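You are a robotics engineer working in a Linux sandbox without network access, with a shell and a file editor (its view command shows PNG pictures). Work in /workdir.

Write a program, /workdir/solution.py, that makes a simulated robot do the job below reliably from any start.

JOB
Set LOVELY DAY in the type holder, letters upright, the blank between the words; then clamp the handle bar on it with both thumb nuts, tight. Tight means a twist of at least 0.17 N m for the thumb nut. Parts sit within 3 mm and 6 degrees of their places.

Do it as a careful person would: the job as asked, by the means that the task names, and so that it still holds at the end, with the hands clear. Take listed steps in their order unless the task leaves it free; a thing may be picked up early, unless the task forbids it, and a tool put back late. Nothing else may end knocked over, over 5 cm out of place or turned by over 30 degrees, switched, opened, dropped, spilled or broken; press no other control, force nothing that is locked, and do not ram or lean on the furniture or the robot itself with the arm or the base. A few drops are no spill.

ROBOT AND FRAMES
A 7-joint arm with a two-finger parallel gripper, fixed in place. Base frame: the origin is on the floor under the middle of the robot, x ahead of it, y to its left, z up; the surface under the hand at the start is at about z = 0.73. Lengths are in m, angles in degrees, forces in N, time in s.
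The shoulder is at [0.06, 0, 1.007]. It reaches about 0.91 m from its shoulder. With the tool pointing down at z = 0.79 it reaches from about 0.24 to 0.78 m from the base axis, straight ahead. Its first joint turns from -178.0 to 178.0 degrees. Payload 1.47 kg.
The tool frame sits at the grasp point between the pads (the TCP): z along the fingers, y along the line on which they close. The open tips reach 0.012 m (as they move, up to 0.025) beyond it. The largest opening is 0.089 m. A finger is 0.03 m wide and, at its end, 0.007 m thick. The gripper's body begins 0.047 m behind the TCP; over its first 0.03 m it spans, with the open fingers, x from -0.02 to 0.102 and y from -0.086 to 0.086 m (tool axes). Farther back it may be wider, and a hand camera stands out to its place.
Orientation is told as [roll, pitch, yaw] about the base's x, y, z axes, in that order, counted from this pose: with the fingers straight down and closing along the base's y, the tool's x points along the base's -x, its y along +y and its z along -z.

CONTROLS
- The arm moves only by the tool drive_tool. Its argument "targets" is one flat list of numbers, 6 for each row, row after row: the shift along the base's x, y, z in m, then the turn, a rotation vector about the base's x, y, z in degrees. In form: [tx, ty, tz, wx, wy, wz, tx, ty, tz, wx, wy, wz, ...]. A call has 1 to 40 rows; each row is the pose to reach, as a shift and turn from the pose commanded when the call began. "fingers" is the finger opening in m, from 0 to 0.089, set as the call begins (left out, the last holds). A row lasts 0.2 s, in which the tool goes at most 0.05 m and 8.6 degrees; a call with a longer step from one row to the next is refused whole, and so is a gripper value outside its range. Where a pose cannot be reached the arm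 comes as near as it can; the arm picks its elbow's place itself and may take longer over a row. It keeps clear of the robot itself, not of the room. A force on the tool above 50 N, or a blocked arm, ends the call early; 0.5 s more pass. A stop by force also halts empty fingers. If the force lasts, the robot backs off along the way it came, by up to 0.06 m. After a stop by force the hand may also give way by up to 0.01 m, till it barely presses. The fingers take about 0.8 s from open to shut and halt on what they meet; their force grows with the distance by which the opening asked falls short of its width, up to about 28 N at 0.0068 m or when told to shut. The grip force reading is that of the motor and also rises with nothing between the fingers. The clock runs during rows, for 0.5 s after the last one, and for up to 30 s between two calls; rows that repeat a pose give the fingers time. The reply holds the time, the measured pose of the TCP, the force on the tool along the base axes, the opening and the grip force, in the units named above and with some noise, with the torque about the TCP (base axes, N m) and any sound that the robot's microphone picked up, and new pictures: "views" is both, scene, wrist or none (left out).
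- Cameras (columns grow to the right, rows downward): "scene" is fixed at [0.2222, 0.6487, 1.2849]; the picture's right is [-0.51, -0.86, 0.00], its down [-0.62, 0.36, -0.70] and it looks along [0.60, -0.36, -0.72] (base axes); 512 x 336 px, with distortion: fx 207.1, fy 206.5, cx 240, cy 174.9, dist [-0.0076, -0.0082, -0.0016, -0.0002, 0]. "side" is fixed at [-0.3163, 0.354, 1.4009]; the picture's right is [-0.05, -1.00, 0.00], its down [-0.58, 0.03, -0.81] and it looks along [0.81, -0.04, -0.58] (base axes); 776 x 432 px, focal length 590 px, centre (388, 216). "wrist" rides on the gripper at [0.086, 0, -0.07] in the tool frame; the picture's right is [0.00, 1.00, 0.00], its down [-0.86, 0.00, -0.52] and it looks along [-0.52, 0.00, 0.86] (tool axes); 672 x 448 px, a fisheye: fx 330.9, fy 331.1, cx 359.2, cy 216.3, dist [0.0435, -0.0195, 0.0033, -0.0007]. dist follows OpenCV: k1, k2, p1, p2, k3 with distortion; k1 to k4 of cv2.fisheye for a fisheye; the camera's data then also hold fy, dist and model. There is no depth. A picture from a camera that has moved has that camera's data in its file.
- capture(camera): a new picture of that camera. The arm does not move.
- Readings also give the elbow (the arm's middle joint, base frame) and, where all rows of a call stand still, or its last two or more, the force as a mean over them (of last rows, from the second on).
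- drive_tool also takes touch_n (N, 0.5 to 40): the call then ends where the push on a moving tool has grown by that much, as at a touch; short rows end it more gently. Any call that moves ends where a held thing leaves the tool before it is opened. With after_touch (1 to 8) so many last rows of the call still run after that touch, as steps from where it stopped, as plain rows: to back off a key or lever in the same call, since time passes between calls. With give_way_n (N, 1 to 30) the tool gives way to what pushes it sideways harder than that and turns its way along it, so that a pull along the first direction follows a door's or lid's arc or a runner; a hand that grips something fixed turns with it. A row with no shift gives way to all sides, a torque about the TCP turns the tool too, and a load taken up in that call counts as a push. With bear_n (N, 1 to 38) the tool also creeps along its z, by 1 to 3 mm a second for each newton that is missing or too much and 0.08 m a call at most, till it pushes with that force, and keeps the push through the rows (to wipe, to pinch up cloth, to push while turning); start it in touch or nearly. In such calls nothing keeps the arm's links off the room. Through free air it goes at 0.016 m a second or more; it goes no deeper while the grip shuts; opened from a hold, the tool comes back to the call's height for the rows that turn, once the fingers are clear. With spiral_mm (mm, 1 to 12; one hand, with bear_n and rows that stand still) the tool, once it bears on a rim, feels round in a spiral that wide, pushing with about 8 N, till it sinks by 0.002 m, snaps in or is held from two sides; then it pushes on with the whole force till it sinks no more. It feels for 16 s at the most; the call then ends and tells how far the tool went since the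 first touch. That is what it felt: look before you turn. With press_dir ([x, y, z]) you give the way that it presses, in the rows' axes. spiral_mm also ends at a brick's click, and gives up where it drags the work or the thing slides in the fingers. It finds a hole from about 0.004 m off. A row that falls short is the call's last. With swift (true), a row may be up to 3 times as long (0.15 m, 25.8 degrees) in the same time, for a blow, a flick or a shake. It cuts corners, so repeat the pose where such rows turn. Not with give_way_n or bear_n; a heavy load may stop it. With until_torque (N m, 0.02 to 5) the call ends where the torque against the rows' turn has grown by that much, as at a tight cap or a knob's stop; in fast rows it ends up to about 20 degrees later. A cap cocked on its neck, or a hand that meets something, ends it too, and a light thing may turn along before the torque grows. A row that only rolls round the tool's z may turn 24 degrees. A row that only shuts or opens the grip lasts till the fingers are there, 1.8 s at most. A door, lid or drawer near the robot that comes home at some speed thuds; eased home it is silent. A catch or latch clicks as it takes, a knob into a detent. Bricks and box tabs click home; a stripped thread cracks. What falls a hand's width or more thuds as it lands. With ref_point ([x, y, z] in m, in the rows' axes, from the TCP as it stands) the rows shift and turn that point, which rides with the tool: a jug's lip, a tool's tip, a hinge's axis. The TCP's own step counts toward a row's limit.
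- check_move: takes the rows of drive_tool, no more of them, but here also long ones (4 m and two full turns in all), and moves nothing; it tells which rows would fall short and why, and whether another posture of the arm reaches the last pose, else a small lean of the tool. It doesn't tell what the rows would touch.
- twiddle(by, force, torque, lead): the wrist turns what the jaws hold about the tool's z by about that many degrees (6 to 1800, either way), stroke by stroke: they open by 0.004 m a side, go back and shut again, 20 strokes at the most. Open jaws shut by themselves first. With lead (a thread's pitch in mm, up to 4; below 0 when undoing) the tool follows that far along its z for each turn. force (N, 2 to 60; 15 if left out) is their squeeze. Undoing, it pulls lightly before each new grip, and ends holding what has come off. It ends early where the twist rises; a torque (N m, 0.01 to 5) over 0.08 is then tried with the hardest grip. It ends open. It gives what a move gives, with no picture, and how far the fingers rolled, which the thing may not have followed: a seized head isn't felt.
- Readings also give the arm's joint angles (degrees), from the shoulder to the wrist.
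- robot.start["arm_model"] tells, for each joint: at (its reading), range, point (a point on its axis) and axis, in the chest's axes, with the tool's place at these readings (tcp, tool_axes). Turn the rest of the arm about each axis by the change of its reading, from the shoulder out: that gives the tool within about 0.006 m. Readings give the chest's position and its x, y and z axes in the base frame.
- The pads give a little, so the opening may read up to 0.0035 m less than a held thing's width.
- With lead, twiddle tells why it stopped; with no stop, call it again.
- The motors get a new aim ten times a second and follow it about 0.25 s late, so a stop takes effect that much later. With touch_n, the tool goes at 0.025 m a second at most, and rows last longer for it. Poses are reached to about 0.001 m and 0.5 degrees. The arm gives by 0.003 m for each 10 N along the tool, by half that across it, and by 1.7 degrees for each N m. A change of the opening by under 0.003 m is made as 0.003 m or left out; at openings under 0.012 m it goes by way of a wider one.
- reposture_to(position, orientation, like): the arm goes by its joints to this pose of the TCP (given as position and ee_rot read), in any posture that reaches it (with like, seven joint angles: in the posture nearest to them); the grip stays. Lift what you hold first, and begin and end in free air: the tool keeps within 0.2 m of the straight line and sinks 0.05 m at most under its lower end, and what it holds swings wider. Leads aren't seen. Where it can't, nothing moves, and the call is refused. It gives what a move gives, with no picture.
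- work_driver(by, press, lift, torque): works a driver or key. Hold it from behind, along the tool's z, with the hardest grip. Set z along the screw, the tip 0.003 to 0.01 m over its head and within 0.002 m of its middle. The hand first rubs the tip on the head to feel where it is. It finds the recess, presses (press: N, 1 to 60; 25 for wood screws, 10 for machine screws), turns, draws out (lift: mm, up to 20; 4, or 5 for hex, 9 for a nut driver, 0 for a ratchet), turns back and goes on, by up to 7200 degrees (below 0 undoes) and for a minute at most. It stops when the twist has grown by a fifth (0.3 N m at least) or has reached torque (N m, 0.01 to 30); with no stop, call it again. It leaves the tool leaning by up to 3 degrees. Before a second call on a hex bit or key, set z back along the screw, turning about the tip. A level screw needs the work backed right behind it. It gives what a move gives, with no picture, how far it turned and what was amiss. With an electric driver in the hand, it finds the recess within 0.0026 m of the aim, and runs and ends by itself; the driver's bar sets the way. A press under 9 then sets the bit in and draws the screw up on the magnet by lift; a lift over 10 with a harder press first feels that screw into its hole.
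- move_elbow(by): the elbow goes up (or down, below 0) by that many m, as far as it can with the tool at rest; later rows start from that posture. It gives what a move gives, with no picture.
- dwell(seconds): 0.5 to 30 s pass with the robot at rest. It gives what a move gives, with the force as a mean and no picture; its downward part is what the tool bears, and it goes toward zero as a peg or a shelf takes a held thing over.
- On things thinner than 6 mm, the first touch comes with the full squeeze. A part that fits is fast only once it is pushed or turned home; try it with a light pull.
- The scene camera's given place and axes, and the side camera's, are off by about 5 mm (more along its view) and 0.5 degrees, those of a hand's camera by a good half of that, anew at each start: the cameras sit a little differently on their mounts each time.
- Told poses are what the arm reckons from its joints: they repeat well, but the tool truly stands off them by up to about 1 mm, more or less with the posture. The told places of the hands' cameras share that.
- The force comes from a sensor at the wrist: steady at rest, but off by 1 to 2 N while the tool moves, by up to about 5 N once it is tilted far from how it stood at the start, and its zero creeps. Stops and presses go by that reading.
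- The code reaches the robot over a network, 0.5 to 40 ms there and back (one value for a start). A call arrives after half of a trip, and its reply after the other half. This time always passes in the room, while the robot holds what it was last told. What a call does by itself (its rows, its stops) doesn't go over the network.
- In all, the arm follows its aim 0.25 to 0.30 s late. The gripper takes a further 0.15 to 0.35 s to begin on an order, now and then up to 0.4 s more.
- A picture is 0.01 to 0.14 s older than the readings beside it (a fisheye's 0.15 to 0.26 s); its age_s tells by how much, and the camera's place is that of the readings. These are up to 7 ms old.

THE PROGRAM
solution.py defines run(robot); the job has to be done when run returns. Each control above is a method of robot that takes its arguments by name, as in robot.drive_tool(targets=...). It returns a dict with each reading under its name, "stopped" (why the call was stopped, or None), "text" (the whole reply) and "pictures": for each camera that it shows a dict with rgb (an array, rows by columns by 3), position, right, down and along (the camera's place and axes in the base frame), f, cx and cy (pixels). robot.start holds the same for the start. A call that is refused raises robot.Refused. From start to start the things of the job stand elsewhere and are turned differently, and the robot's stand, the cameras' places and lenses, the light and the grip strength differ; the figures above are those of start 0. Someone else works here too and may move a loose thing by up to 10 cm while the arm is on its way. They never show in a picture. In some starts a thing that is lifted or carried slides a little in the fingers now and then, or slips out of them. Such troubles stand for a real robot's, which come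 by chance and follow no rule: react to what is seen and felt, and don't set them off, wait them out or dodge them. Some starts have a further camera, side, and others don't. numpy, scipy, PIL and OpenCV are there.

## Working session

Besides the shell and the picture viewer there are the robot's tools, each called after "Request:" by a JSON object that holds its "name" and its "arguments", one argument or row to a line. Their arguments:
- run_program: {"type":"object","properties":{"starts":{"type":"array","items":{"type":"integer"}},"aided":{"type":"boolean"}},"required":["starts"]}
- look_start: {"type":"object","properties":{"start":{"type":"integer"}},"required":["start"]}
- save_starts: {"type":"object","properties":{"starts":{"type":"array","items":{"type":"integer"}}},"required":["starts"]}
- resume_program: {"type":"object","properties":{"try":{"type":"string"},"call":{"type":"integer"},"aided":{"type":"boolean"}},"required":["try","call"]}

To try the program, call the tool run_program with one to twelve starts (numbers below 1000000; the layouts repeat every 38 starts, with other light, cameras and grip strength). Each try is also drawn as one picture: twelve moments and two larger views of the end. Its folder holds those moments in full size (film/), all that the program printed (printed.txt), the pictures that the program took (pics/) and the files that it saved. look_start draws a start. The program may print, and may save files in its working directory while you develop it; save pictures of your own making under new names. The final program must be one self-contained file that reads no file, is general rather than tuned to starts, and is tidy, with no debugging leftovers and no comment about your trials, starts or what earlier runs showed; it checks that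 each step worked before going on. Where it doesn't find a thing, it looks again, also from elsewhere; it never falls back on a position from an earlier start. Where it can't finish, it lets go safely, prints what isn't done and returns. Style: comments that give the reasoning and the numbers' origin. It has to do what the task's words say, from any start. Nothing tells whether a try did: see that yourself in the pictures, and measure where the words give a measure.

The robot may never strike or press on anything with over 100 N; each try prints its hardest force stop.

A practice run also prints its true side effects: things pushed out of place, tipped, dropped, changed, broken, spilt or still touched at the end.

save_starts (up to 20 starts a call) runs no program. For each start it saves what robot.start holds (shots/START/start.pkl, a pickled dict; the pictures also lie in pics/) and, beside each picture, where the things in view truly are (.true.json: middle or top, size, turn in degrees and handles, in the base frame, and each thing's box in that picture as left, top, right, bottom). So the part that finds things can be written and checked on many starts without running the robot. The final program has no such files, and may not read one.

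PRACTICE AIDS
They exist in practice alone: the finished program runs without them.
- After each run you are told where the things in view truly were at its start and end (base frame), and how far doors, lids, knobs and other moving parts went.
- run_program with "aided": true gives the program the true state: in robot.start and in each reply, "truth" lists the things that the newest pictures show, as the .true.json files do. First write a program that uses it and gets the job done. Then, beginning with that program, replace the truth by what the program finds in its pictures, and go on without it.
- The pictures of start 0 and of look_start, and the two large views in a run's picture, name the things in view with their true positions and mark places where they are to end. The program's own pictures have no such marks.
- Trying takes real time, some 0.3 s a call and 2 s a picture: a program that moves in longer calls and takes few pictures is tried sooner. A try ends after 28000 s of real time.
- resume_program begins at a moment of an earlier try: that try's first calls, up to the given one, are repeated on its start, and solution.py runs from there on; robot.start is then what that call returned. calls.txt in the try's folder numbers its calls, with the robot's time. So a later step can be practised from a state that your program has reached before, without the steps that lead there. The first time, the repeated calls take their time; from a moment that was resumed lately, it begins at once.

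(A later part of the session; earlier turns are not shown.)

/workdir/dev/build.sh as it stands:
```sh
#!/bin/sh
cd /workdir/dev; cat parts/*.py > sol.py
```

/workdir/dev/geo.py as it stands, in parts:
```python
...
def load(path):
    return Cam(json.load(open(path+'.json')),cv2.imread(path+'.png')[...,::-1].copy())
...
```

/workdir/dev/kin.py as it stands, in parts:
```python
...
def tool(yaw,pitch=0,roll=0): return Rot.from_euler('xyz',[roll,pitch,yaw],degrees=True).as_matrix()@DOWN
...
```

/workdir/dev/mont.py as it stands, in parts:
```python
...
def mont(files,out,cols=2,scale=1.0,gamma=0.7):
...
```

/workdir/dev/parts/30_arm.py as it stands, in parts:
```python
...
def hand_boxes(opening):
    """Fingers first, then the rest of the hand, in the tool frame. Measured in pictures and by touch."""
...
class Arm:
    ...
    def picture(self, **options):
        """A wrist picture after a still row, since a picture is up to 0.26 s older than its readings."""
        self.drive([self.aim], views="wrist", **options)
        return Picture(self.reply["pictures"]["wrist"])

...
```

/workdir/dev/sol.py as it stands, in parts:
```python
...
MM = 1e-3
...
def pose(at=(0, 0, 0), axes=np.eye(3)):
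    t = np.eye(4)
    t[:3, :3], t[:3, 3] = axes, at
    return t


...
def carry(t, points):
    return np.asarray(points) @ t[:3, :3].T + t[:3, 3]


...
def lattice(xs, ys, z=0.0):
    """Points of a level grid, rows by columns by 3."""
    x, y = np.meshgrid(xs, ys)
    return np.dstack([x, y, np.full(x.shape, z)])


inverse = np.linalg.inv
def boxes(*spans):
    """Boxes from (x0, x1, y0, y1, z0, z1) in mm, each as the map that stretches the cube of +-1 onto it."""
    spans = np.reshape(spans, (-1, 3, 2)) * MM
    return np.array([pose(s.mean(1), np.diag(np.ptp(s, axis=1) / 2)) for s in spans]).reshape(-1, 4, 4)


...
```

```bash
cd /workdir; cat dev/parts/30_arm.py
```

```text
# ---------------------------------------------------------------- the arm

DOWN = pose(axes=np.diag([-1.0, 1, -1]))    # the tool's axes at roll = pitch = yaw = 0
TIPS = 25 * MM                              # the nearly shut tips reach this far beyond the TCP, as told
WIDE = 0.089                                # largest opening, as told
SKY = TABLE + 70 * MM                       # free air: the tallest loose thing, the bar, stands 55 mm high


def hand_boxes(opening):
    """Fingers first, then the rest of the hand, in the tool frame. Measured in pictures and by touch."""
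    w = opening / MM / 2
    fingers = [(-15.5, 15.5, *sorted((s * w, s * (w + thick))), back, front)
               for thick, back, front in ((7, 5, 25), (13, -25, 5)) for s in (1, -1)]
    links, knuckles = w + 33, 57 + 0.66 * w
    return boxes(*fingers, (-18, 18, -links, links, -47, -22), (-22, 22, -knuckles, knuckles, -85, -45),
                 (-38, 38, -50, 50, -150, -65), (-55, 0, -16, 16, -125, -74),     # body and its junction box
                 (68, 100, -15, 15, -95, -60), (30, 108, -15, 15, -120, -82),     # camera and its stalk
                 (-52, 52, -52, 52, -290, -150))                                  # wrist


class Kinematics:
    """The arm's joints turn about z, y, z, y, z, y, z, and the first three meet in the shoulder."""

    def __init__(self, start):
        model = start["arm_model"]
        back, points = np.eye(4), []        # undo the joints one by one to get the links at zero angles
        for angle, point, axis in zip(model["at"], model["point"], model["axis"]):
            point, axis = carry(back, point), unit(back[:3, :3] @ axis)
            undo = Rotation.from_rotvec(-angle * axis, degrees=True).as_matrix()
            back = pose(point, undo) @ pose(-point) @ back
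            points.append(point)
        self.shoulder = points[1] + start["chest position"]
        links = np.diff([points[1], points[3], points[5], carry(back, model["tcp"])], axis=0) * [1, 0, 1]
        self.upper, self.fore, self.hand = links
        self.limits = np.array(model["range"])
        self.limits[0] = -112, 112          # a mast on a rear corner of the stand is in the way beyond that

    def forward(self, q):
        """The tool's pose and the places of elbow and wrist at joint angles q."""
        r = spin(2, q[0]) @ spin(1, q[1]) @ spin(2, q[2])
        elbow = self.shoulder + r @ self.upper
        r = r @ spin(1, q[3])
        wrist = elbow + r @ self.fore
        r = r @ spin(2, q[4]) @ spin(1, q[5])
        return pose(wrist + r @ self.hand, r @ spin(2, q[6] + 180)), elbow, wrist

    def postures(self, tool):
        """All joint angles that give a pose: with the last joint chosen, the others follow in closed form."""
        q7 = np.arange(*self.limits[6], 0.5)
        r6 = tool[:3, :3] @ spin(2, -q7 - 180)
        reach = tool[:3, 3] - r6 @ self.hand - self.shoulder
        upper, fore = np.linalg.norm(self.upper), np.linalg.norm(self.fore)
        bend = ((reach ** 2).sum(1) - upper ** 2 - fore ** 2) / (2 * upper * fore)
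        q4 = np.degrees(np.arccos(np.clip(bend, -1, 1))) + heading(self.upper[::-2]) - heading(self.fore[::-2])
        in_fore = spin(1, -q4) @ self.upper + self.fore
        in_hand = np.einsum("nji,nj->ni", r6, reach)
        lean = in_fore[:, 2] / np.hypot(in_hand[:, 0], in_hand[:, 2])
        real = (abs(bend) < 1) & (abs(lean) < 1)
        q7, r6, reach, q4, in_fore, in_hand, lean = (v[real] for v in (q7, r6, reach, q4, in_fore, in_hand, lean))
        found = []
        for wrist_side, shoulder_side in itertools.product((1, -1), repeat=2):
            q6 = wrap(np.degrees(np.arctan2(-in_hand[:, 0], in_hand[:, 2]) + wrist_side * np.arccos(lean)))
            r5 = r6 @ spin(1, -q6)
            q5 = -heading(np.einsum("nji,nj->in", r5, reach) * in_fore[:, 0])
            r3 = r5 @ spin(2, -q5) @ spin(1, -q4)
            q1 = heading(shoulder_side * r3[:, :, 2].T)
            q2 = shoulder_side * np.degrees(np.arccos(np.clip(r3[:, 2, 2], -1, 1)))
            q3 = heading(shoulder_side * (r3[:, 2] * [-1, 1, 0]).T)
            found.append(np.c_[q1, q2, q3, q4, q5, q6, q7])
        return np.vstack(found)

    def solve(self, tool):
        """The plainest posture for a pose (elbow up, joints off their stops) and its strain, or (None, inf)."""
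        q = self.postures(tool)
        room = np.minimum(q - self.limits[:, 0], self.limits[:, 1] - q)
        swung = abs(wrap(q[:, 0] - heading(tool[:3, 3] - self.shoulder)))
        good = (room.min(1) > 5) & (abs(q[:, 2]) < 70) & (abs(q[:, 4]) < 110) & (swung < 70) & (q[:, 3] > 30)
        if not good.any():
            return None, np.inf
        q, room = q[good], room[good]
        strain = (q[:, 4] / 60) ** 2 + (q[:, 2] / 30) ** 2 + (np.maximum(0, 2 - room / 10) ** 2).sum(1)
        return q[strain.argmin()], strain.min()


class Arm:
    """Drives the robot, and keeps the hand and what it holds clear of the scene on the way."""

    def __init__(self, robot, scene):
        self.robot, self.scene = robot, scene
        self.kinematics = Kinematics(robot.start)
        self.note(robot.start)
        self.aim = self.at                  # the pose last commanded, from which rows count
        self.load = boxes()                 # what is held, in the tool frame

    def note(self, reply):
        self.reply = reply
        self.at = pose(reply["position"], Rotation.from_euler("xyz", reply["ee_rot"], degrees=True).as_matrix()) @ DOWN
        self.force = np.array(reply.get("mean force", reply["contact_force"]))
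        self.width = reply["width"]

    def drive(self, poses, **options):
        """One row to each pose. Tells whether the last one was reached."""
        rows = [np.r_[t[:3, 3] - self.aim[:3, 3], turn_between(self.aim, t)] for t in poses]
        self.note(self.robot.drive_tool(targets=np.ravel(rows).tolist(), **options))
        reached = not self.reply["stopped"] and apart(self.at, poses[-1]) < 4 * MM
        self.aim = poses[-1] if reached else self.at
        return reached

    def line(self, goal, step=0.04, **options):
        """Straight to a pose, within the limits of 0.05 m and 8.6 degrees a row and 40 rows a call."""
        shift, turn = goal[:3, 3] - self.aim[:3, 3], turn_between(self.aim, goal)
        rows = int(min(39, max(np.linalg.norm(shift) / step, np.linalg.norm(turn) / 8))) + 1
        return self.drive([pose(self.aim[:3, 3] + k * shift,
                                Rotation.from_rotvec(k * turn, degrees=True).as_matrix() @ self.aim[:3, :3])
                           for k in np.arange(1, rows + 1) / rows], **options)

    def fingers(self, opening):
        self.drive([self.aim], fingers=opening)

    def picture(self, **options):
        """A wrist picture after a still row, since a picture is up to 0.26 s older than its readings."""
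        self.drive([self.aim], views="wrist", **options)
        return Picture(self.reply["pictures"]["wrist"])

    def body(self, q, opening):
        """Boxes round the hand, the wrist and the forearm at joint angles q."""
        tool, elbow, wrist = self.kinematics.forward(q)
        knots = [pose(wrist + k * (elbow - wrist), 0.05 * np.eye(3)) for k in (0, 0.3)]
        return np.concatenate([tool @ hand_boxes(opening), knots])

    def porch(self, tool):
        """The pose drawn back until 40 mm from the wall: moves by the joints are too rough for less."""
        solids = tool @ np.concatenate([hand_boxes(self.width), self.load])
        lacking = 40 * MM - clearance(solids, self.scene.wall)
        return pose(-lacking * self.scene.table[:3, 1]) @ tool if lacking > 5 * MM else tool

    def way_is_clear(self, first, last):
        """reposture_to runs straight through joint space; it is followed here in steps of 4 degrees."""
        solids = self.scene.solids()
        for q in np.linspace(first, last, int(abs(last - first).max() / 4) + 3)[1:-1]:
            moving = np.concatenate([self.body(q, self.width), self.kinematics.forward(q)[0] @ self.load])
            if (-extent(moving, -Z) < SKY - 6 * MM or clearance(moving, solids) < 6 * MM
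                    or clearance(moving, self.scene.wall) < 22 * MM):
                return False
        return True

    def open_air(self, tool):
        """A waypoint for a pose: the fingers straight down, high up and well in from the wall."""
        out = unit((tool[:3, 3] - self.kinematics.shoulder) * [1, 1, 0])
        return pose(self.kinematics.shoulder * [1, 1, 0] + 0.4 * out + (TABLE + 0.2) * Z,
                    spin(2, heading(tool[:3, 1]) - 90)) @ DOWN

    def travel(self, goal):
        """From free air to a pose in free air, by the first clear one of a few routes. False if none is."""
        leave, arrive = self.porch(self.aim), self.porch(goal)
        if apart(leave, self.aim) > 0:
            self.line(leave)
        routes = ([], [raised(arrive, 0.03)], [raised(leave, 0.03), raised(arrive, 0.03)], [self.open_air(arrive)],
                  [self.open_air(leave)], [self.open_air(leave), self.open_air(arrive)],
                  [raised(leave, 0.03), self.open_air(leave), self.open_air(arrive), raised(arrive, 0.03)])
        for route in routes:
            route = route + [arrive]
            joints = [np.array(self.reply["joint angles"])] + [self.kinematics.solve(t)[0] for t in route]
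            if any(q is None for q in joints) or not all(map(self.way_is_clear, joints, joints[1:])):
                continue
            try:
                for tool, q in zip(route, joints[1:]):
                    self.jump(tool, q)
            except self.robot.Refused:
                continue
            if apart(arrive, goal) > 0 and not self.line(goal, touch_n=10):
                self.line(arrive)
                raise Trouble("the hand was held up near the wall")
            return True
        return False

    def jump(self, tool, q):
        angles = Rotation.from_matrix((tool @ DOWN)[:3, :3]).as_euler("xyz", degrees=True)
        self.note(self.robot.reposture_to(position=tool[:3, 3].tolist(), orientation=angles.tolist(), like=q.tolist()))
        self.aim = tool
        if self.reply["stopped"] or apart(self.at, tool) > 10 * MM:
            self.aim = self.at
            raise Trouble("the arm was held up on its way")
```

```bash
cd /workdir; cat dev/parts/40_table.py dev/parts/70_job.py; cat dev/lab.py
```

```text
# ---------------------------------------------------------------- the table and the wall

def find_table(pictures):
    """The dull red top, as a pose (x along it, y toward the wall) and its half length and half width."""
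    step = 5 * MM
    grid = lattice(np.arange(-1, 1.1, step), np.arange(-1, 1.1, step), TABLE)
    top = np.zeros(grid.shape[:2], np.uint8)
    for picture in pictures:
        r, g, b = np.log(cv2.GaussianBlur(picture.rgb, (0, 0), 1) + 1).transpose(2, 0, 1)
        red = picture.sample(np.float32((r - g > 0.25) & (b - g > -0.6 * (r - g)) & (b < r - 0.1)), grid) > 0.5
        patches, _ = ndimage.label(ndimage.binary_opening(red, iterations=3))
        top |= patches == 1 + np.bincount(patches.ravel(), minlength=2)[1:].argmax()
    patches, _ = ndimage.label(top)
    points = grid[patches == 1 + np.bincount(patches.ravel(), minlength=2)[1:].argmax()]
    if len(points) * step ** 2 < 0.05:
        raise Trouble("the table is not in sight")
    centre, size, angle = cv2.minAreaRect(np.float32(points[:, :2]))
    angle += 90 * (size[1] > size[0])
    angle += 180 * (np.dot(spin(2, angle)[:2, 1], centre) < 0)
    return pose((*centre, TABLE), spin(2, angle)), np.sort(size)[::-1] / 2


class Scene:
    """What is known to stand where."""

    def __init__(self):
        self.things = []

    def set_table(self, table, half, wall_gap):
        self.table, self.half = table, half
        x, y = half / MM
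        y += wall_gap / MM
        # Higher up, the wall carries a light switch. What stands beyond the table's ends is not known.
        self.wall = table @ boxes((-2000, 2000, y, y + 200, -100, 1000), (-2000, 2000, y - 20, y, 330, 1000))
        self.furniture = table @ boxes((-2000, 2000, -2000, 2000, -200, 0), (x + 100, 2000, -500, y, 0, 250),
                                       (-2000, -x - 100, -500, y, 0, 250))

    def solids(self, but=()):
        return np.concatenate([self.furniture] + [t.solids for t in self.things if t not in but])


class Job:
    def __init__(self, robot):
        self.scene = Scene()
        self.arm = Arm(robot, self.scene)
        self.first = [Picture(data) for data in robot.start["pictures"].values()]
        self.lens = carry(inverse(self.arm.at), robot.start["pictures"]["wrist"]["position"])

    def look(self, target, facing, slant, distance):
        """A picture of a point, taken toward a heading and slanting that much from the vertical, or None.

        The aim is 16 degrees off the tool's z, in the part of the picture that the fingers leave free.
        A view that is out of reach or too near the wall is tried again from nearer the robot.
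        """
        arm = self.arm
        axes = pose(axes=spin(2, facing) @ spin(1, 16 - slant)) @ DOWN
        lens = target + distance * spin(2, facing) @ spin(1, -slant) @ Z
        inward = unit((arm.kinematics.shoulder + 0.25 * self.scene.table[:3, 1] - lens) * [1, 1, 0])
        for back, swing in itertools.product(np.arange(0, 0.25, 0.03), (0, 25, -25)):
            tool = pose(lens + back * inward, spin(2, swing)) @ axes @ pose(-self.lens)
            q, strain = arm.kinematics.solve(tool)
            if strain < 4:
                body = arm.body(q, arm.width)
                if (clearance(body, self.scene.wall) > 36 * MM and clearance(body, self.scene.solids()) > 15 * MM
                        and -extent(body, -Z) > SKY and arm.travel(tool)):
                    return arm.picture()
        return None

    def find_table(self):
        """The fixed cameras may miss an end of the table, so the hand looks at both from high up."""
        scene = self.scene
        scene.set_table(*find_table(self.first), wall_gap=-10 * MM)
        ahead = heading(scene.table[:3, 1])
        more = [self.look(spin(2, ahead + side) @ [0.5, 0, TABLE], ahead + 180, 5, 0.38) for side in (25, -25)]
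        scene.set_table(*find_table(self.first + [p for p in more if p]), wall_gap=-10 * MM)

    def sweep(self):
        """Three passes along the table from three directions, so that no part stays hidden behind another."""
        table, (length, width) = self.scene.table, self.scene.half
        foot = carry(inverse(table), self.arm.kinematics.shoulder)[0]
        left, right = max(-length + 0.1, foot - 0.45), min(length - 0.1, foot + 0.5)
        pictures = []
        for depth, facing, slant, stops in ((0.6, -90, 0, np.linspace(right - 0.05, left + 0.05, 4)),
                                            (-0.45, 0, 20, np.linspace(left + 0.02, right - 0.07, 5)),
                                            (0.15, 180, 20, np.linspace(right - 0.02, left + 0.07, 5))):
            for along in stops:
                pictures.append(self.look(carry(table, (along, depth * width, 0)), heading(table[:3, 0]) + facing,
                                          slant, 0.27))
        return [p for p in pictures if p]


import numpy as np, cv2
from scipy.optimize import least_squares
from geo import *
from kin import *
MM=1e-3
def arc(cx,cy,rx,ry,a0,a1): 
    a=np.radians(np.linspace(a0,a1,16)); return list(zip(cx+rx*np.cos(a),cy+ry*np.sin(a)))
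STROKES={'L':(12,2.3,[[(-2.9,9),(-2.9,-4.05),(3.7,-4.05)]]),
 'E':(10.7,1.9,[[(3.5,5.45),(-3.1,5.45),(-3.1,-3.45),(3.7,-3.45)],[(-3.1,1.1),(3.2,1.1)]]),
 'V':(10.7,2.1,[[(-4.4,7.4),(0,-4),(4.4,7.4)]]),
 'Y':(10.7,2.1,[[(-4.3,7.4),(0,.6),(4.3,7.4)],[(0,.6),(0,-6)]]),
 'A':(10.1,2.0,[[(-4.3,-5),(0,5.8),(4.3,-5)],[(-2.3,-.7),(2.3,-.7)]]),
 'D':(10,1.9,[[(-.2,5.15),(-3.1,5.15),(-3.1,-3.15)]+arc(-.2,1,3.9,4.15,-90,90)]),
 'O':(9.6,1.8,[arc(0,1,3.7,3.9,0,360)])}
def art(letter):
    k=10; im=np.zeros((26*k+1,26*k+1),np.uint8); px=lambda p:np.int32(np.round((np.array(p)+13)*k))
    h,w,lines=STROKES[letter]
    cv2.polylines(im,[px(l) for l in lines],False,255,int(w*k)); y=np.arange(len(im))/k-13
    im[abs(y-1)>h/2]=0
    cv2.rectangle(im,px((-5.6,-7.9)),px((5.6,-6.9)),255,-1)
    out=np.full(im.shape,.25,np.float32); out[np.ix_(abs(y)<9.5,abs(y)<7.5)]=1; out[im>0]=.2
    return cv2.GaussianBlur(out,(0,0),.45*k)
ART={l:art(l) for l in STROKES}
def grid(hx,hy,st):
    X,Y=np.meshgrid(np.arange(-hx,hx+1e-9,st),np.arange(-hy,hy+1e-9,st)); return np.c_[X.ravel(),Y.ravel(),0*X.ravel()]
G=grid(8.4,10.2,.6)
TPL={l:ART[l][np.int32(np.round((G[:,1]+13)*10)),np.int32(np.round((G[:,0]+13)*10))] for l in ART}
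def unit(v): v=v-v.mean(-1,keepdims=True); return v/(np.linalg.norm(v,axis=-1,keepdims=True)+1e-9)
TPL={l:unit(v) for l,v in TPL.items()}
from scipy.ndimage import map_coordinates
def samp(im,uv): return map_coordinates(im,[uv[...,1],uv[...,0]],order=1,mode='nearest')
def fit_label(c,p,yaw,letter):
    im=c.rgb[...,1:].mean(2)
    f=lambda x:unit(samp(im,c.proj(p+np.r_[x[:2],0]*MM+(G*MM*(1+x[3]*.1))@Rz(yaw+x[2]*5).T)))-TPL[letter]
    r=least_squares(lambda x:f(x-10),np.full(4,10.),diff_step=.01,max_nfev=20); x=r.x-10
    return p+np.r_[x[:2],0]*MM,yaw+x[2]*5,1+x[3]*.1,1-r.cost
```

View /workdir/start0/pics/000_scene.png

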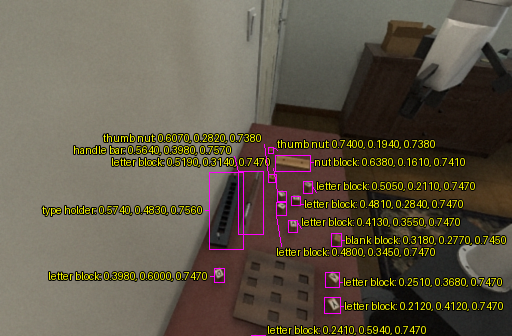

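```bash
cd /workdir; cat dev/t9.py; cat dev/geo.py; cat dev/mont.py; cat dev/nut.py; ls runs; python3 -c "
import pickle,json
d=pickle.load(open('runs/018_start45/survey.pkl','rb'))
print(d['start'].keys()); print(d['shots'][3].keys()); 
for t in d['start']['truth']: print(t)
"
```

```text
import sys,itertools,copy; sys.path.insert(0,'/workdir/dev')
from lab import *; from mont import mont
np.set_printoptions(precision=3,suppress=True,linewidth=170)
S=pickle.load(open('runs/007_start20/shots.pkl','rb')); C=[Cam(s) for s in S]
T=[t for t in json.load(open('shots/20/all.json')) if t['name']=='letter block' and t['tilt']==0]
let='AYELDOYV'
obs=[]
def corr(c,d):
    c=copy.copy(c); c.p=c.p+c.R@d[:3]*MM; c.R=c.R@Rot.from_rotvec(d[3:6],degrees=True).as_matrix(); c.f=c.f*(1+d[6]/100); c.c=c.c+d[7:9]; return c
d=np.zeros(9); P=np.array([t['centre'][:2]+[.7635] for t in T])
for it in range(2):
  obs=[]
  for i,c in enumerate(C):
    c=corr(c,d)
    for j,t in enumerate(T):
        o=P[j]; uv=c.proj(o)
        if not(20<uv[1]<400 and 30<uv[0]<640) or np.linalg.norm(o-c.p)>.26: continue
        im=c.rgb[...,1:].mean(2); off=grid(10,10,1)*MM
        sc=unit(samp(im,c.proj(o+off[:,None]+(G*MM)@Rz(t['yaw']).T)))@TPL[let[j]]
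        p,yaw,s,q=fit_label(c,o+off[sc.argmax()],t['yaw'],let[j])
        if q>.8: obs.append((i,j,c.proj(p))); 
        if it==1 and q>.8 and i<8: print(i,let[j],'%.2f %.3f %.1f'%(q,s,yaw-t['yaw']))
  for nfree in (9,6):
    def res(x):
        dd=np.r_[x[:nfree],np.zeros(9-nfree)]; Q=np.c_[x[nfree:].reshape(-1,2)*MM,np.full(len(T),.7635)]; cs=[corr(c,dd) for c in C]
        return np.concatenate([cs[i].proj(Q[j])-uv for i,j,uv in obs])
    r=least_squares(res,np.r_[np.zeros(nfree),P[:,:2].ravel()/MM],loss='soft_l1',f_scale=.5)
    d=np.r_[r.x[:nfree],np.zeros(9-nfree)]; P[:,:2]=r.x[nfree:].reshape(-1,2)*MM
    print(len(obs),d,'rms',r.fun.std(),(P[:,:2]-[t['centre'][:2] for t in T]).ravel()*1e3)
print([(o[0],np.round(e,1).tolist()) for o,e in zip(obs,r.fun.reshape(-1,2))])
C=[corr(c,d) for c in C]; pickle.dump(C,open('dev/c20.pkl','wb'))
ims=[]
g=np.arange(-130,131)*.0001
for l in 'LOVEYDA':
    acc=[]
    for i,j,uv in obs:
        if let[j]==l and np.linalg.norm(C[i].p-P[j])<.17:
            p,yaw,s,q=fit_label(C[i],P[j],T[j]['yaw'],l); R=Rz(yaw); acc.append(C[i].plane(p,R[:,0],R[:,1],g,-g))
    a=np.mean(acc,0).astype(np.uint8)[...,::-1].copy(); b=(ART[l][::-1]>.6).astype(np.uint8)
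    cv2.drawContours(a,cv2.findContours(b,cv2.RETR_LIST,cv2.CHAIN_APPROX_NONE)[0],-1,(0,255,0),1); ims.append(a)
mont(ims,'pics/a.png',7,1,1)
import numpy as np, cv2, json, pickle
from scipy.spatial.transform import Rotation as Rot
class Cam:
    def __init__(s,d,rgb=None):
        s.p=np.array(d['position'],float); R=np.array([d['right'],d['down'],d['along']],float).T
        u,_,v=np.linalg.svd(R); s.R=u@v
        s.f=np.array([d['f'],d.get('fy',d['f'])]); s.c=np.array([d['cx'],d['cy']]); s.k=np.array(d.get('dist',[0]*5),float)
        s.fish=d.get('model')=='fisheye'; s.rgb=d.get('rgb',rgb)
    def proj(s,P):
        q=(np.asarray(P,float)-s.p)@s.R
        if s.fish:
            r=np.hypot(q[...,0],q[...,1])+1e-12; t=np.arctan2(r,q[...,2]); t2=t*t; k=s.k
            td=t*(1+t2*(k[0]+t2*(k[1]+t2*(k[2]+t2*k[3]))))
            return q[...,:2]*(td/r)[...,None]*s.f+s.c
        x=q[...,:2]/q[...,2:3]; r2=(x*x).sum(-1,keepdims=True)
        return x*(1+s.k[0]*r2+s.k[1]*r2*r2)*s.f+s.c
    def ray(s,uv):
        x=(np.asarray(uv,float)-s.c)/s.f
        if s.fish:
            td=np.linalg.norm(x,axis=-1)+1e-12; t=td.copy(); k=s.k
            for _ in range(8):
                t2=t*t; t=td/(1+t2*(k[0]+t2*(k[1]+t2*(k[2]+t2*k[3]))))
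            d=np.concatenate([x*(np.sin(t)/td)[...,None],np.cos(t)[...,None]],-1)
        else:
            y=x.copy()
            for _ in range(5):
                r2=(y*y).sum(-1,keepdims=True); y=x/(1+s.k[0]*r2+s.k[1]*r2*r2)
            d=np.concatenate([y,np.ones_like(y[...,:1])],-1); d/=np.linalg.norm(d,axis=-1,keepdims=True)
        return d@s.R.T
    def onz(s,uv,z):
        d=s.ray(uv); return s.p+d*((z-s.p[2])/d[...,2])[...,None]
    def plane(s,o,ex,ey,xs,ys):
        X,Y=np.meshgrid(xs,ys); P=np.asarray(o)+X[...,None]*ex+Y[...,None]*ey
        uv=s.proj(P).astype(np.float32)
        return cv2.remap(s.rgb,uv[...,0],uv[...,1],cv2.INTER_CUBIC)
def load(path):
    return Cam(json.load(open(path+'.json')),cv2.imread(path+'.png')[...,::-1].copy())
def tri(cams,uvs):
    A=np.zeros((3,3));b=np.zeros(3)
    for c,u in zip(cams,uvs):
        d=c.ray(np.array(u,float)); M=np.eye(3)-np.outer(d,d); A+=M; b+=M@c.p
    return np.linalg.solve(A,b)
import sys,cv2,numpy as np
def mont(files,out,cols=2,scale=1.0,gamma=0.7):
    ims=[]
    for f in files:
        im=cv2.imread(f) if isinstance(f,str) else f
        im=(255*(im/255.)**gamma).astype(np.uint8)
        im=cv2.resize(im,None,fx=scale,fy=scale,interpolation=cv2.INTER_CUBIC if scale>1 else cv2.INTER_AREA)
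        if isinstance(f,str): cv2.putText(im,f.split('/')[-1][:-4],(5,18),0,0.55,(0,255,255),1)
        ims.append(im)
    H=max(i.shape[0] for i in ims);W=max(i.shape[1] for i in ims)
    ims=[cv2.copyMakeBorder(i,0,H-i.shape[0],0,W-i.shape[1],0) for i in ims]
    while len(ims)%cols: ims.append(np.zeros_like(ims[0]))
    cv2.imwrite(out,np.vstack([np.hstack(ims[i:i+cols]) for i in range(0,len(ims),cols)]))
if __name__=='__main__':
    mont(sys.argv[4:],sys.argv[1],int(sys.argv[2]),float(sys.argv[3]))
from ex import *
hp=np.array([.384,.3463,0]); hy=5
class N:
    def __init__(s,robot):
        s.r=robot; s.a=A(robot); s.brief=s.a.brief; s.a.brief=lambda t='':None
    def truth(s,tag):
        c=s.r.capture(camera='wrist'); print(tag,s.a.last['clock'],[(t['name'][0],t['centre'],t['yaw'],t['tilt']) for t in c['truth'] if t['name'] in('thumb nut','type holder','handle bar')])
    def pose(s,e,th,z,off=.009): return np.r_[(hp+e*.119*u2(hy)+e*off*u2(hy+th))[:2],z],tool(185+th)
    def swing(s,e,t0,t1,z,n,off=.009,pre=1,post=0,**kw):
        a=s.a; rows=[np.zeros(6)]*pre
        for k in list(range(1,n+1))+[n]*post:
            th=t0+(t1-t0)*k/n; p,R=s.pose(e,th,z,off); rows.append(np.r_[p-a.p,0,0,th-t0])
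        r=s.r.drive_tool(targets=[float(x) for x in np.ravel(rows)],**kw); a.p=p; a.R=R; a.take(r,bool(r['stopped']))
        F=np.array(r.get('mean force',r['contact_force'])); d=a.mp-(hp+e*.119*u2(hy))
        s.tq=r['moment'][2]+d[0]*F[1]-d[1]*F[0]; s.F=F
        return r
003_start1
004_start1
005_start16
006_start3
007_start20
008_start3
009_start4
010_start4
011_start4
012_start4
013_start4
014_start4
015_start4
016_start4
017_start38
017_start39
017_start40
017_start41
018_start42
018_start43
018_start44
018_start45
018_start46
018_start47
018_start48
018_start49
018_start50
018_start51
018_start52
018_start53
019_start42
020_start42
020_start58
020_start59
020_start62
020_start63
020_start64
020_start68
020_start70
020_start71
020_start73
020_start74
020_start76
dict_keys(['stopped', 'text', 'clock', 'position', 'ee_rot', 'contact_force', 'moment', 'width', 'grip_force', 'joint angles', 'elbow', 'chest position', 'chest axes', 'truth', 'pictures', 'arm_model'])
dict_keys(['position', 'right', 'down', 'along', 'f', 'cx', 'cy', 'fy', 'dist', 'model', 'age_s', 'rgb', 'truth', 'tool', 'width', 'q'])
{'name': 'type holder', 'centre': [0.386, -0.116, 0.756], 'size': [0.264, 0.052, 0.052], 'yaw': -42.0, 'tilt': 0, 'foot_top_z': [0.73, 0.782]}
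{'name': 'letter block', 'centre': [0.297, 0.206, 0.74], 'size': [0.016, 0.02, 0.034], 'yaw': 89.0, 'tilt': 90, 'foot_top_z': [0.73, 0.75]}
{'name': 'letter block', 'centre': [0.366, 0.032, 0.747], 'size': [0.016, 0.02, 0.034], 'yaw': -78.0, 'tilt': 0, 'foot_top_z': [0.73, 0.763]}
{'name': 'letter block', 'centre': [0.34, 0.299, 0.747], 'size': [0.016, 0.02, 0.034], 'yaw': -158.0, 'tilt': 0, 'foot_top_z': [0.73, 0.763]}
{'name': 'blank block', 'centre': [0.322, 0.043, 0.745], 'size': [0.016, 0.02, 0.03], 'yaw': -116.0, 'tilt': 0, 'foot_top_z': [0.73, 0.76]}
{'name': 'letter block', 'centre': [0.314, 0.14, 0.747], 'size': [0.016, 0.02, 0.034], 'yaw': -78.0, 'tilt': 0, 'foot_top_z': [0.73, 0.763]}
{'name': 'letter block', 'centre': [0.35, 0.202, 0.738], 'size': [0.016, 0.02, 0.034], 'yaw': 159.0, 'tilt': 90, 'foot_top_z': [0.73, 0.746]}
{'name': 'letter block', 'centre': [0.644, 0.199, 0.747], 'size': [0.016, 0.02, 0.034], 'yaw': 120.0, 'tilt': 0, 'foot_top_z': [0.73, 0.763]}
{'name': 'letter block', 'centre': [0.64, 0.123, 0.747], 'size': [0.016, 0.02, 0.034], 'yaw': -135.0, 'tilt': 0, 'foot_top_z': [0.73, 0.763]}
{'name': 'letter block', 'centre': [0.585, 0.046, 0.747], 'size': [0.016, 0.02, 0.034], 'yaw': -171.0, 'tilt': 0, 'foot_top_z': [0.73, 0.763]}
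{'name': 'letter block', 'centre': [0.388, 0.329, 0.747], 'size': [0.016, 0.02, 0.034], 'yaw': 160.0, 'tilt': 0, 'foot_top_z': [0.73, 0.763]}
{'name': 'handle bar', 'centre': [0.63, -0.165, 0.757], 'size': [0.264, 0.026, 0.055], 'yaw': 95.0, 'tilt': 0, 'foot_top_z': [0.73, 0.785]}
{'name': 'thumb nut', 'centre': [0.373, -0.392, 0.738], 'size': [0.025, 0.025, 0.017], 'yaw': 166.0, 'tilt': 0, 'foot_top_z': [0.73, 0.747]}
{'name': 'thumb nut', 'centre': [0.344, -0.262, 0.738], 'size': [0.025, 0.025, 0.017], 'yaw': -102.0, 'tilt': 0, 'foot_top_z': [0.73, 0.747]}
{'name': 'type rest', 'centre': [0.465, 0.138, 0.739], 'size': [0.16, 0.17, 0.018], 'yaw': -90.0, 'tilt': 0, 'foot_top_z': [0.73, 0.748]}
{'name': 'nut block', 'centre': [0.465, -0.337, 0.741], 'size': [0.05, 0.13, 0.022], 'yaw': -90.0, 'tilt': 0, 'foot_top_z': [0.73, 0.752]}
```

```bash
cd /workdir; cat > dev/data.py <<'E'
import pickle,glob,json,sys
sys.path.insert(0,'/workdir/dev')
import numpy as np
FILES={}
for f in sorted(glob.glob('/workdir/runs/0[12]*_start*/survey.pkl')):
    s=int(f.split('start')[1].split('/')[0]); FILES[s]=f
def load(s): return pickle.load(open(FILES[s],'rb'))
def truth(s): return json.load(open('/workdir/shots/%d/all.json'%(s%38)))
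E
python3 - <<'E'
import sys; sys.path.insert(0,'/workdir/dev')
from data import *
from mont import mont
print(sorted(FILES))
d=load(45)
print(len(d['shots']))
mont([s['rgb'][...,::-1].copy() for s in d['shots'][2:14]],'pics/a.png',3,0.9,0.8)
E
```

```text
[38, 39, 40, 41, 42, 43, 44, 45, 46, 47, 48, 49, 50, 51, 52, 53, 58, 59, 62, 63, 64, 68, 70, 71, 73, 74, 76]
16
```

View /workdir/pics/a.png

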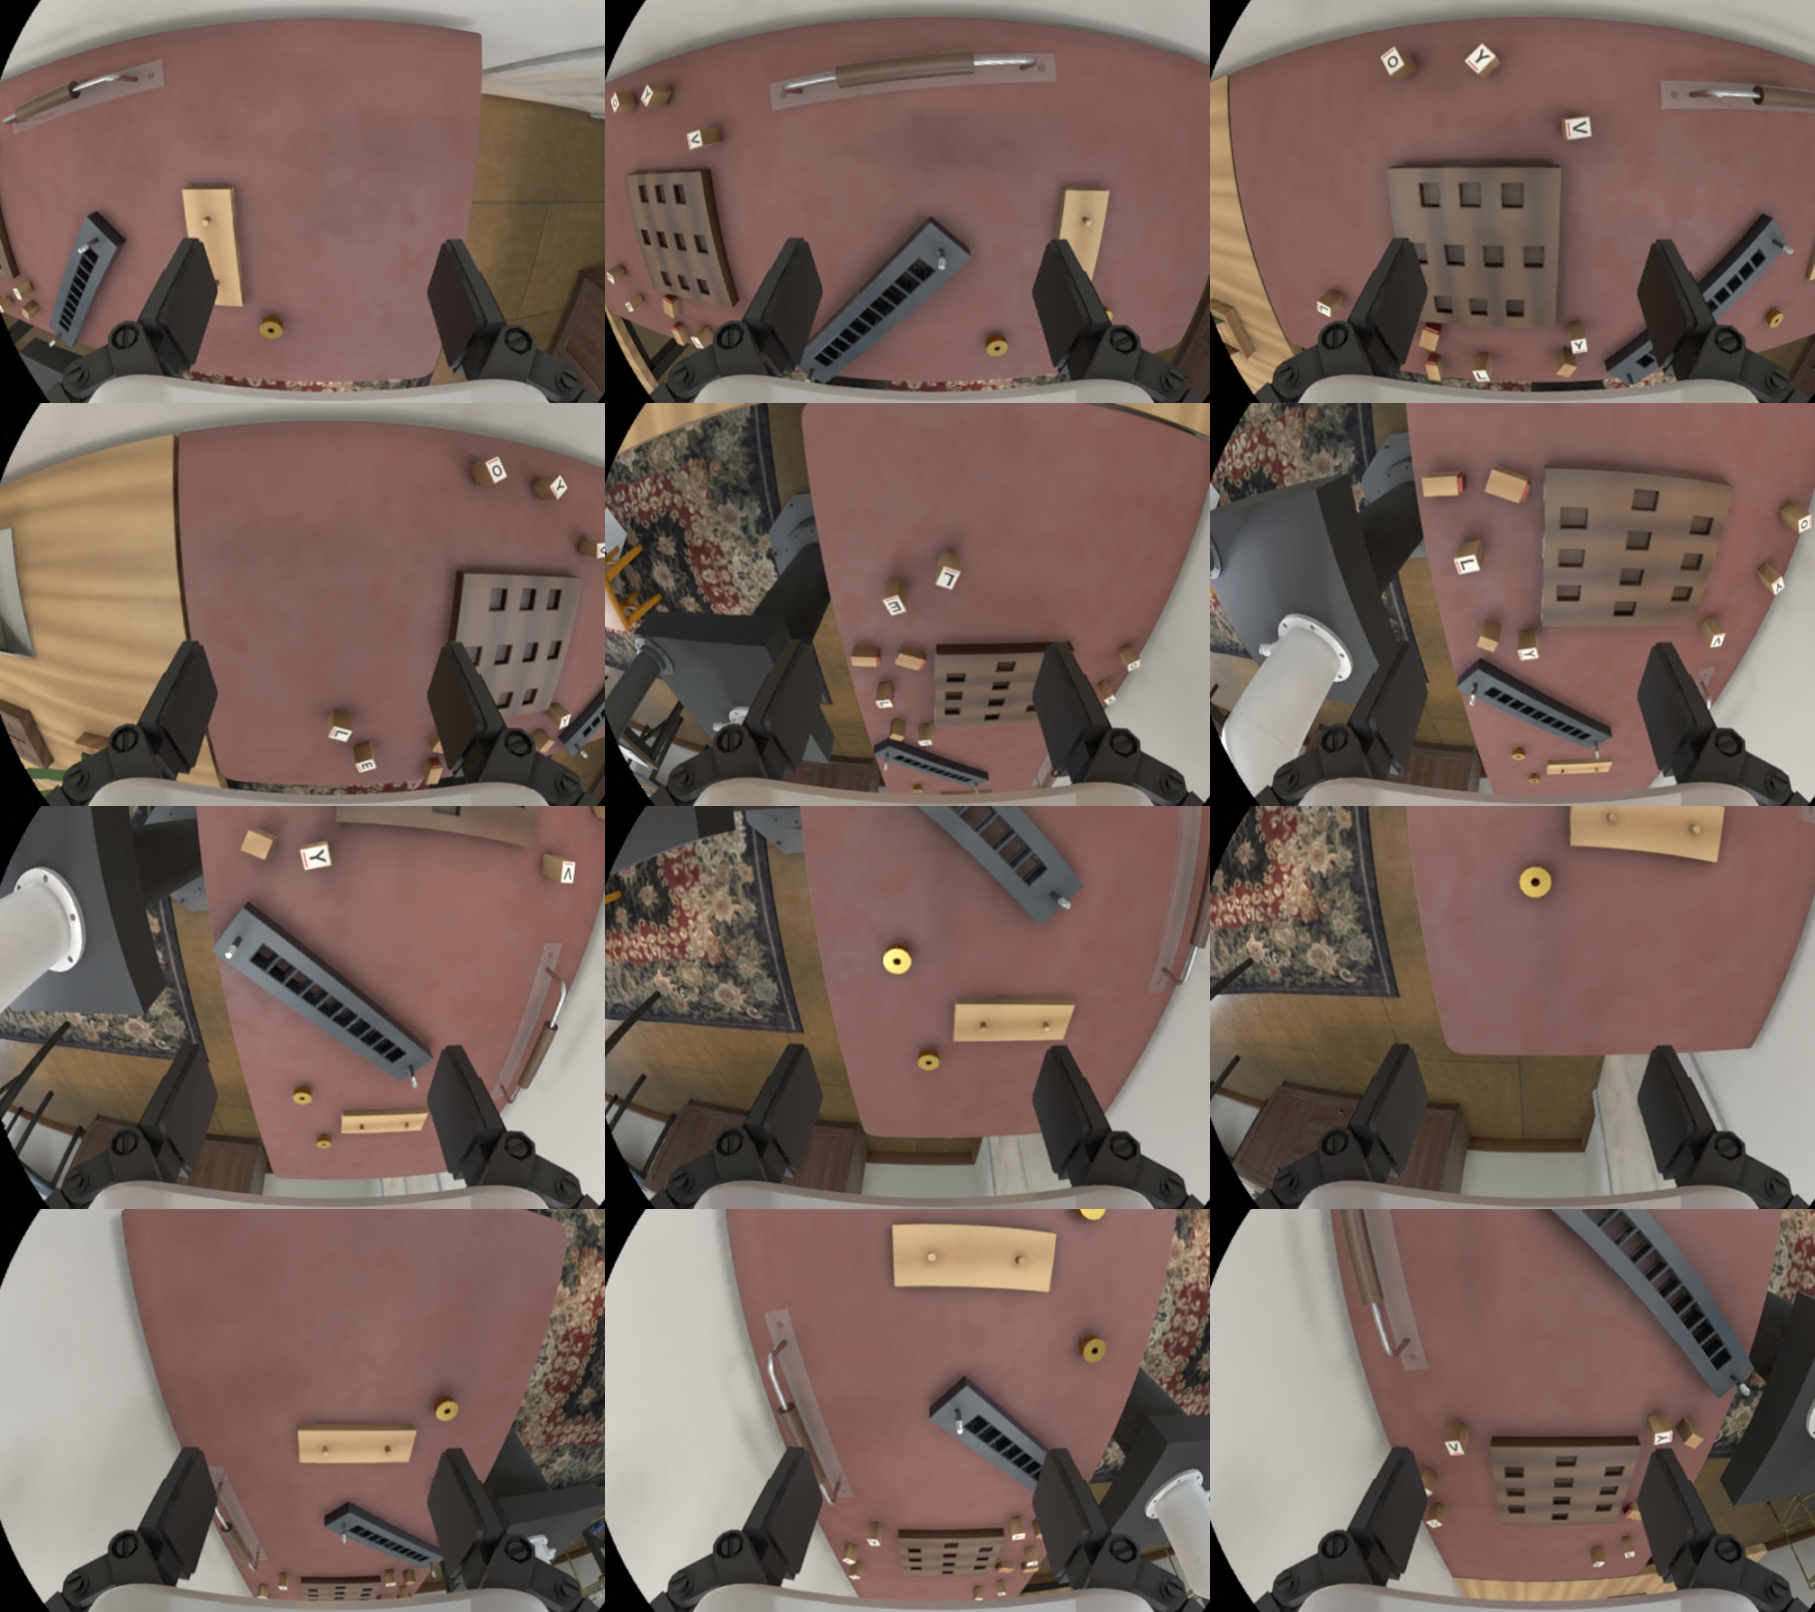

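```bash
cd /workdir
cat > dev/parts/20_picture.py <<'E'
# ---------------------------------------------------------------- pictures

class Picture:
    """A picture with its camera. The lens follows OpenCV's models; the tiny tangential terms are left out."""

    def __init__(self, data, hand=boxes()):
        self.hand = hand                    # boxes round the hand and what it held, which hide what is behind
        axes = Rotation.from_matrix(np.transpose([data["right"], data["down"], data["along"]])).as_matrix()
        self.told = self.eye = pose(data["position"], axes)
        self.focus = np.array([data["f"], data.get("fy", data["f"])])
        self.centre = np.array([data["cx"], data["cy"]])
        self.fisheye = data.get("model") == "fisheye"
        self.bend = list(data.get("dist", [0, 0]))[:4 if self.fisheye else 2]

        rgb = np.asarray(data["rgb"], np.float32)
        self.size = np.array(rgb.shape[1::-1])
        self.ink = rgb[..., 1:].mean(2)     # without red, a label's red underline is as dark as its letter
        soft = cv2.GaussianBlur(rgb, (0, 0), 0.8)
        r, g, b = np.log(soft + 2).transpose(2, 0, 1)
        self.tone = np.dstack([g, r - g, b - g])
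        self.reddish = (r - g > 0.25) & (b - g > -0.6 * (r - g)) & (b < r - 0.1)
        across, down = (cv2.Sobel(soft, cv2.CV_32F, *d) / 8 / np.median(soft) for d in ((1, 0), (0, 1)))
        self.edges = np.dstack([(down * down).sum(2), -2 * (across * down).sum(2), (across * across).sum(2)])

    def project(self, points):
        """Pixel coordinates of points in the base frame; far outside for what the lens cannot see."""
        p = np.float32((points - self.eye[:3, 3]) @ self.eye[:3, :3])
        aside = np.hypot(p[..., 0], p[..., 1]) + 1e-9
        angle = np.arctan2(aside, p[..., 2])
        r = angle if self.fisheye else np.tan(np.minimum(angle, 1.1))
        r = np.where(angle < 1.03, r * np.polyval(self.bend[::-1] + [1], r * r), 9)
        return p[..., :2] * (r / aside)[..., None] * self.focus + self.centre

    def sample(self, layer, points):
        """A layer of this picture at points in the base frame; zero outside the picture."""
        return lookup(layer, self.project(points))

    def sees(self, points, solids=boxes()):
        """Which points are in the picture and hidden neither by the hand nor by some boxes."""
        seen = (abs(self.project(points) - self.size / 2) < self.size / 2 - 3).all(-1)
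        for box in inverse(np.concatenate([self.hand, solids])):
            eye = carry(box, self.eye[:3, 3])
            ray = carry(box, points[seen]) - eye
            near, far = (-np.sign(ray) - eye) / ray, (np.sign(ray) - eye) / ray
            seen[seen] = np.maximum(near.max(1), 0) > np.minimum(far.min(1), 1)
        return seen

    def detail(self, points):
        """Pixels to the mm at some points."""
        return self.focus[0] * MM / np.linalg.norm(points - self.eye[:3, 3], axis=-1)


def lookup(layer, uv):
    flat = np.float32(uv).reshape(-1, 2)
    rows = np.resize(flat, (len(flat) // 1024 + 1, 1024, 2))        # remap wants a picture of moderate sides
    values = cv2.remap(np.float32(layer), rows, None, cv2.INTER_LINEAR)
    return values.reshape(-1, *layer.shape[2:])[:len(flat)].reshape(uv.shape[:-1] + layer.shape[2:])


E
python3 - <<'E'
import re
p='/workdir/dev/parts/40_table.py'; s=open(p).read()
s=s.replace('''        r, g, b = np.log(cv2.GaussianBlur(picture.rgb, (0, 0), 1) + 1).transpose(2, 0, 1)
        red = picture.sample(np.float32((r - g > 0.25) & (b - g > -0.6 * (r - g)) & (b < r - 0.1)), grid) > 0.5
''','''        red = picture.sample(picture.reddish, grid) > 0.5
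''')
open(p,'w').write(s)
E
sh dev/build.sh
cat > dev/p1.py <<'E'
import sys; sys.path.insert(0,'/workdir/dev')
from data import *; from sol import *; from mont import mont
d=load(45); ims=[]
for s in [d['shots'][5]]:
    P=Picture(s,s['tool']@hand_boxes(s['width']))
    g=lattice(np.arange(-1,1.1,.002),np.arange(-1,1.1,.002),.6)
    v=P.sees(g); uv=P.project(g[v]).round().astype(int)
    im=s['rgb'][...,::-1].copy(); im[uv[:,1],uv[:,0]]=(0,255,0); ims.append(im)
import json
for f in sorted(glob.glob('runs/009_start4/pics/*wrist.png'))[:8]: print(f)
mont(ims,'pics/a.png',1,1.3,0.8)
E
python3 dev/p1.py; ls runs/010_start4/pics runs/011_start4/pics
```

```text
runs/009_start4/pics/000_wrist.png
runs/009_start4/pics/006_wrist.png
runs/009_start4/pics/009_wrist.png
runs/009_start4/pics/010_wrist.png
runs/009_start4/pics/012_wrist.png
runs/009_start4/pics/019_wrist.png
runs/009_start4/pics/021_wrist.png
runs/009_start4/pics/023_wrist.png
runs/010_start4/pics:
039_wrist.json
039_wrist.png
080_wrist.json
080_wrist.png
082_wrist.json
082_wrist.png
084_scene.json
084_scene.png
084_wrist.json
084_wrist.png
086_scene.json
086_scene.png
086_wrist.json
086_wrist.png
087_scene.json
087_scene.png
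087_wrist.json
087_wrist.png

runs/011_start4/pics:
089_scene.json
089_scene.png
089_wrist.json
089_wrist.png
095_wrist.json
095_wrist.png
096_wrist.json
096_wrist.png
098_scene.json
098_scene.png
098_wrist.json
098_wrist.png
099_scene.json
099_scene.png
099_wrist.json
099_wrist.png
100_wrist.json
100_wrist.png
```

View /workdir/pics/a.png

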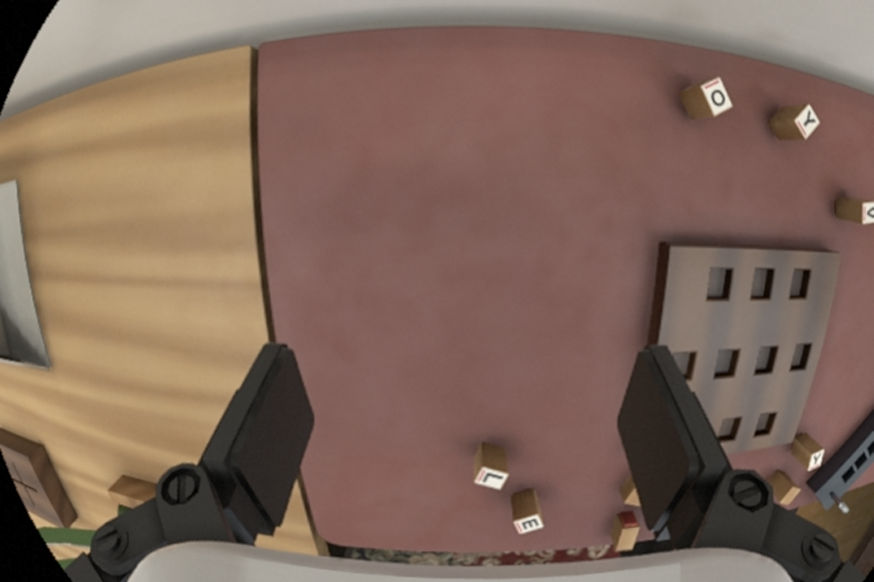

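```bash
cd /workdir; python3 - <<'E'
p='/workdir/dev/parts/20_picture.py'; s=open(p).read()
s=s.replace('''            near, far = (-np.sign(ray) - eye) / ray, (np.sign(ray) - eye) / ray
            seen[seen] = np.maximum(near.max(1), 0) > np.minimum(far.min(1), 1)
''','''            enters, leaves = ((-np.sign(ray) - eye) / ray).max(1), ((np.sign(ray) - eye) / ray).min(1)
            seen[seen] = (enters < 0) | (enters > np.minimum(leaves, 1))
''')
open(p,'w').write(s)
E
sh dev/build.sh
cat > dev/p1.py <<'E'
import sys; sys.path.insert(0,'/workdir/dev')
from data import *; from sol import *; from mont import mont
d=load(45); ims=[]
def show(s,tool,w):
    P=Picture(s,tool@hand_boxes(w))
    g=lattice(np.arange(-1,1.1,.003),np.arange(-1,1.1,.003),.7)
    v=P.sees(g); uv=P.project(g[v]).round().astype(int)
    im=s['rgb'][...,::-1].copy(); im[uv[:,1],uv[:,0]]=(0,255,0); ims.append(im)
s=d['shots'][5]; show(s,s['tool'],s['width'])
cam=inverse(s['tool'])@Picture(s).told
for f,w in (('runs/009_start4/pics/019_wrist',.0199),('runs/009_start4/pics/010_wrist',.036),('runs/011_start4/pics/095_wrist',.0232)):
    j=json.load(open(f+'.json')); j['rgb']=cv2.imread(f+'.png')[...,::-1]
    show(j,Picture(j).told@inverse(cam),w)
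mont(ims,'pics/a.png',2,1,0.8)
E
python3 dev/p1.py
```

```text
(no output)
```

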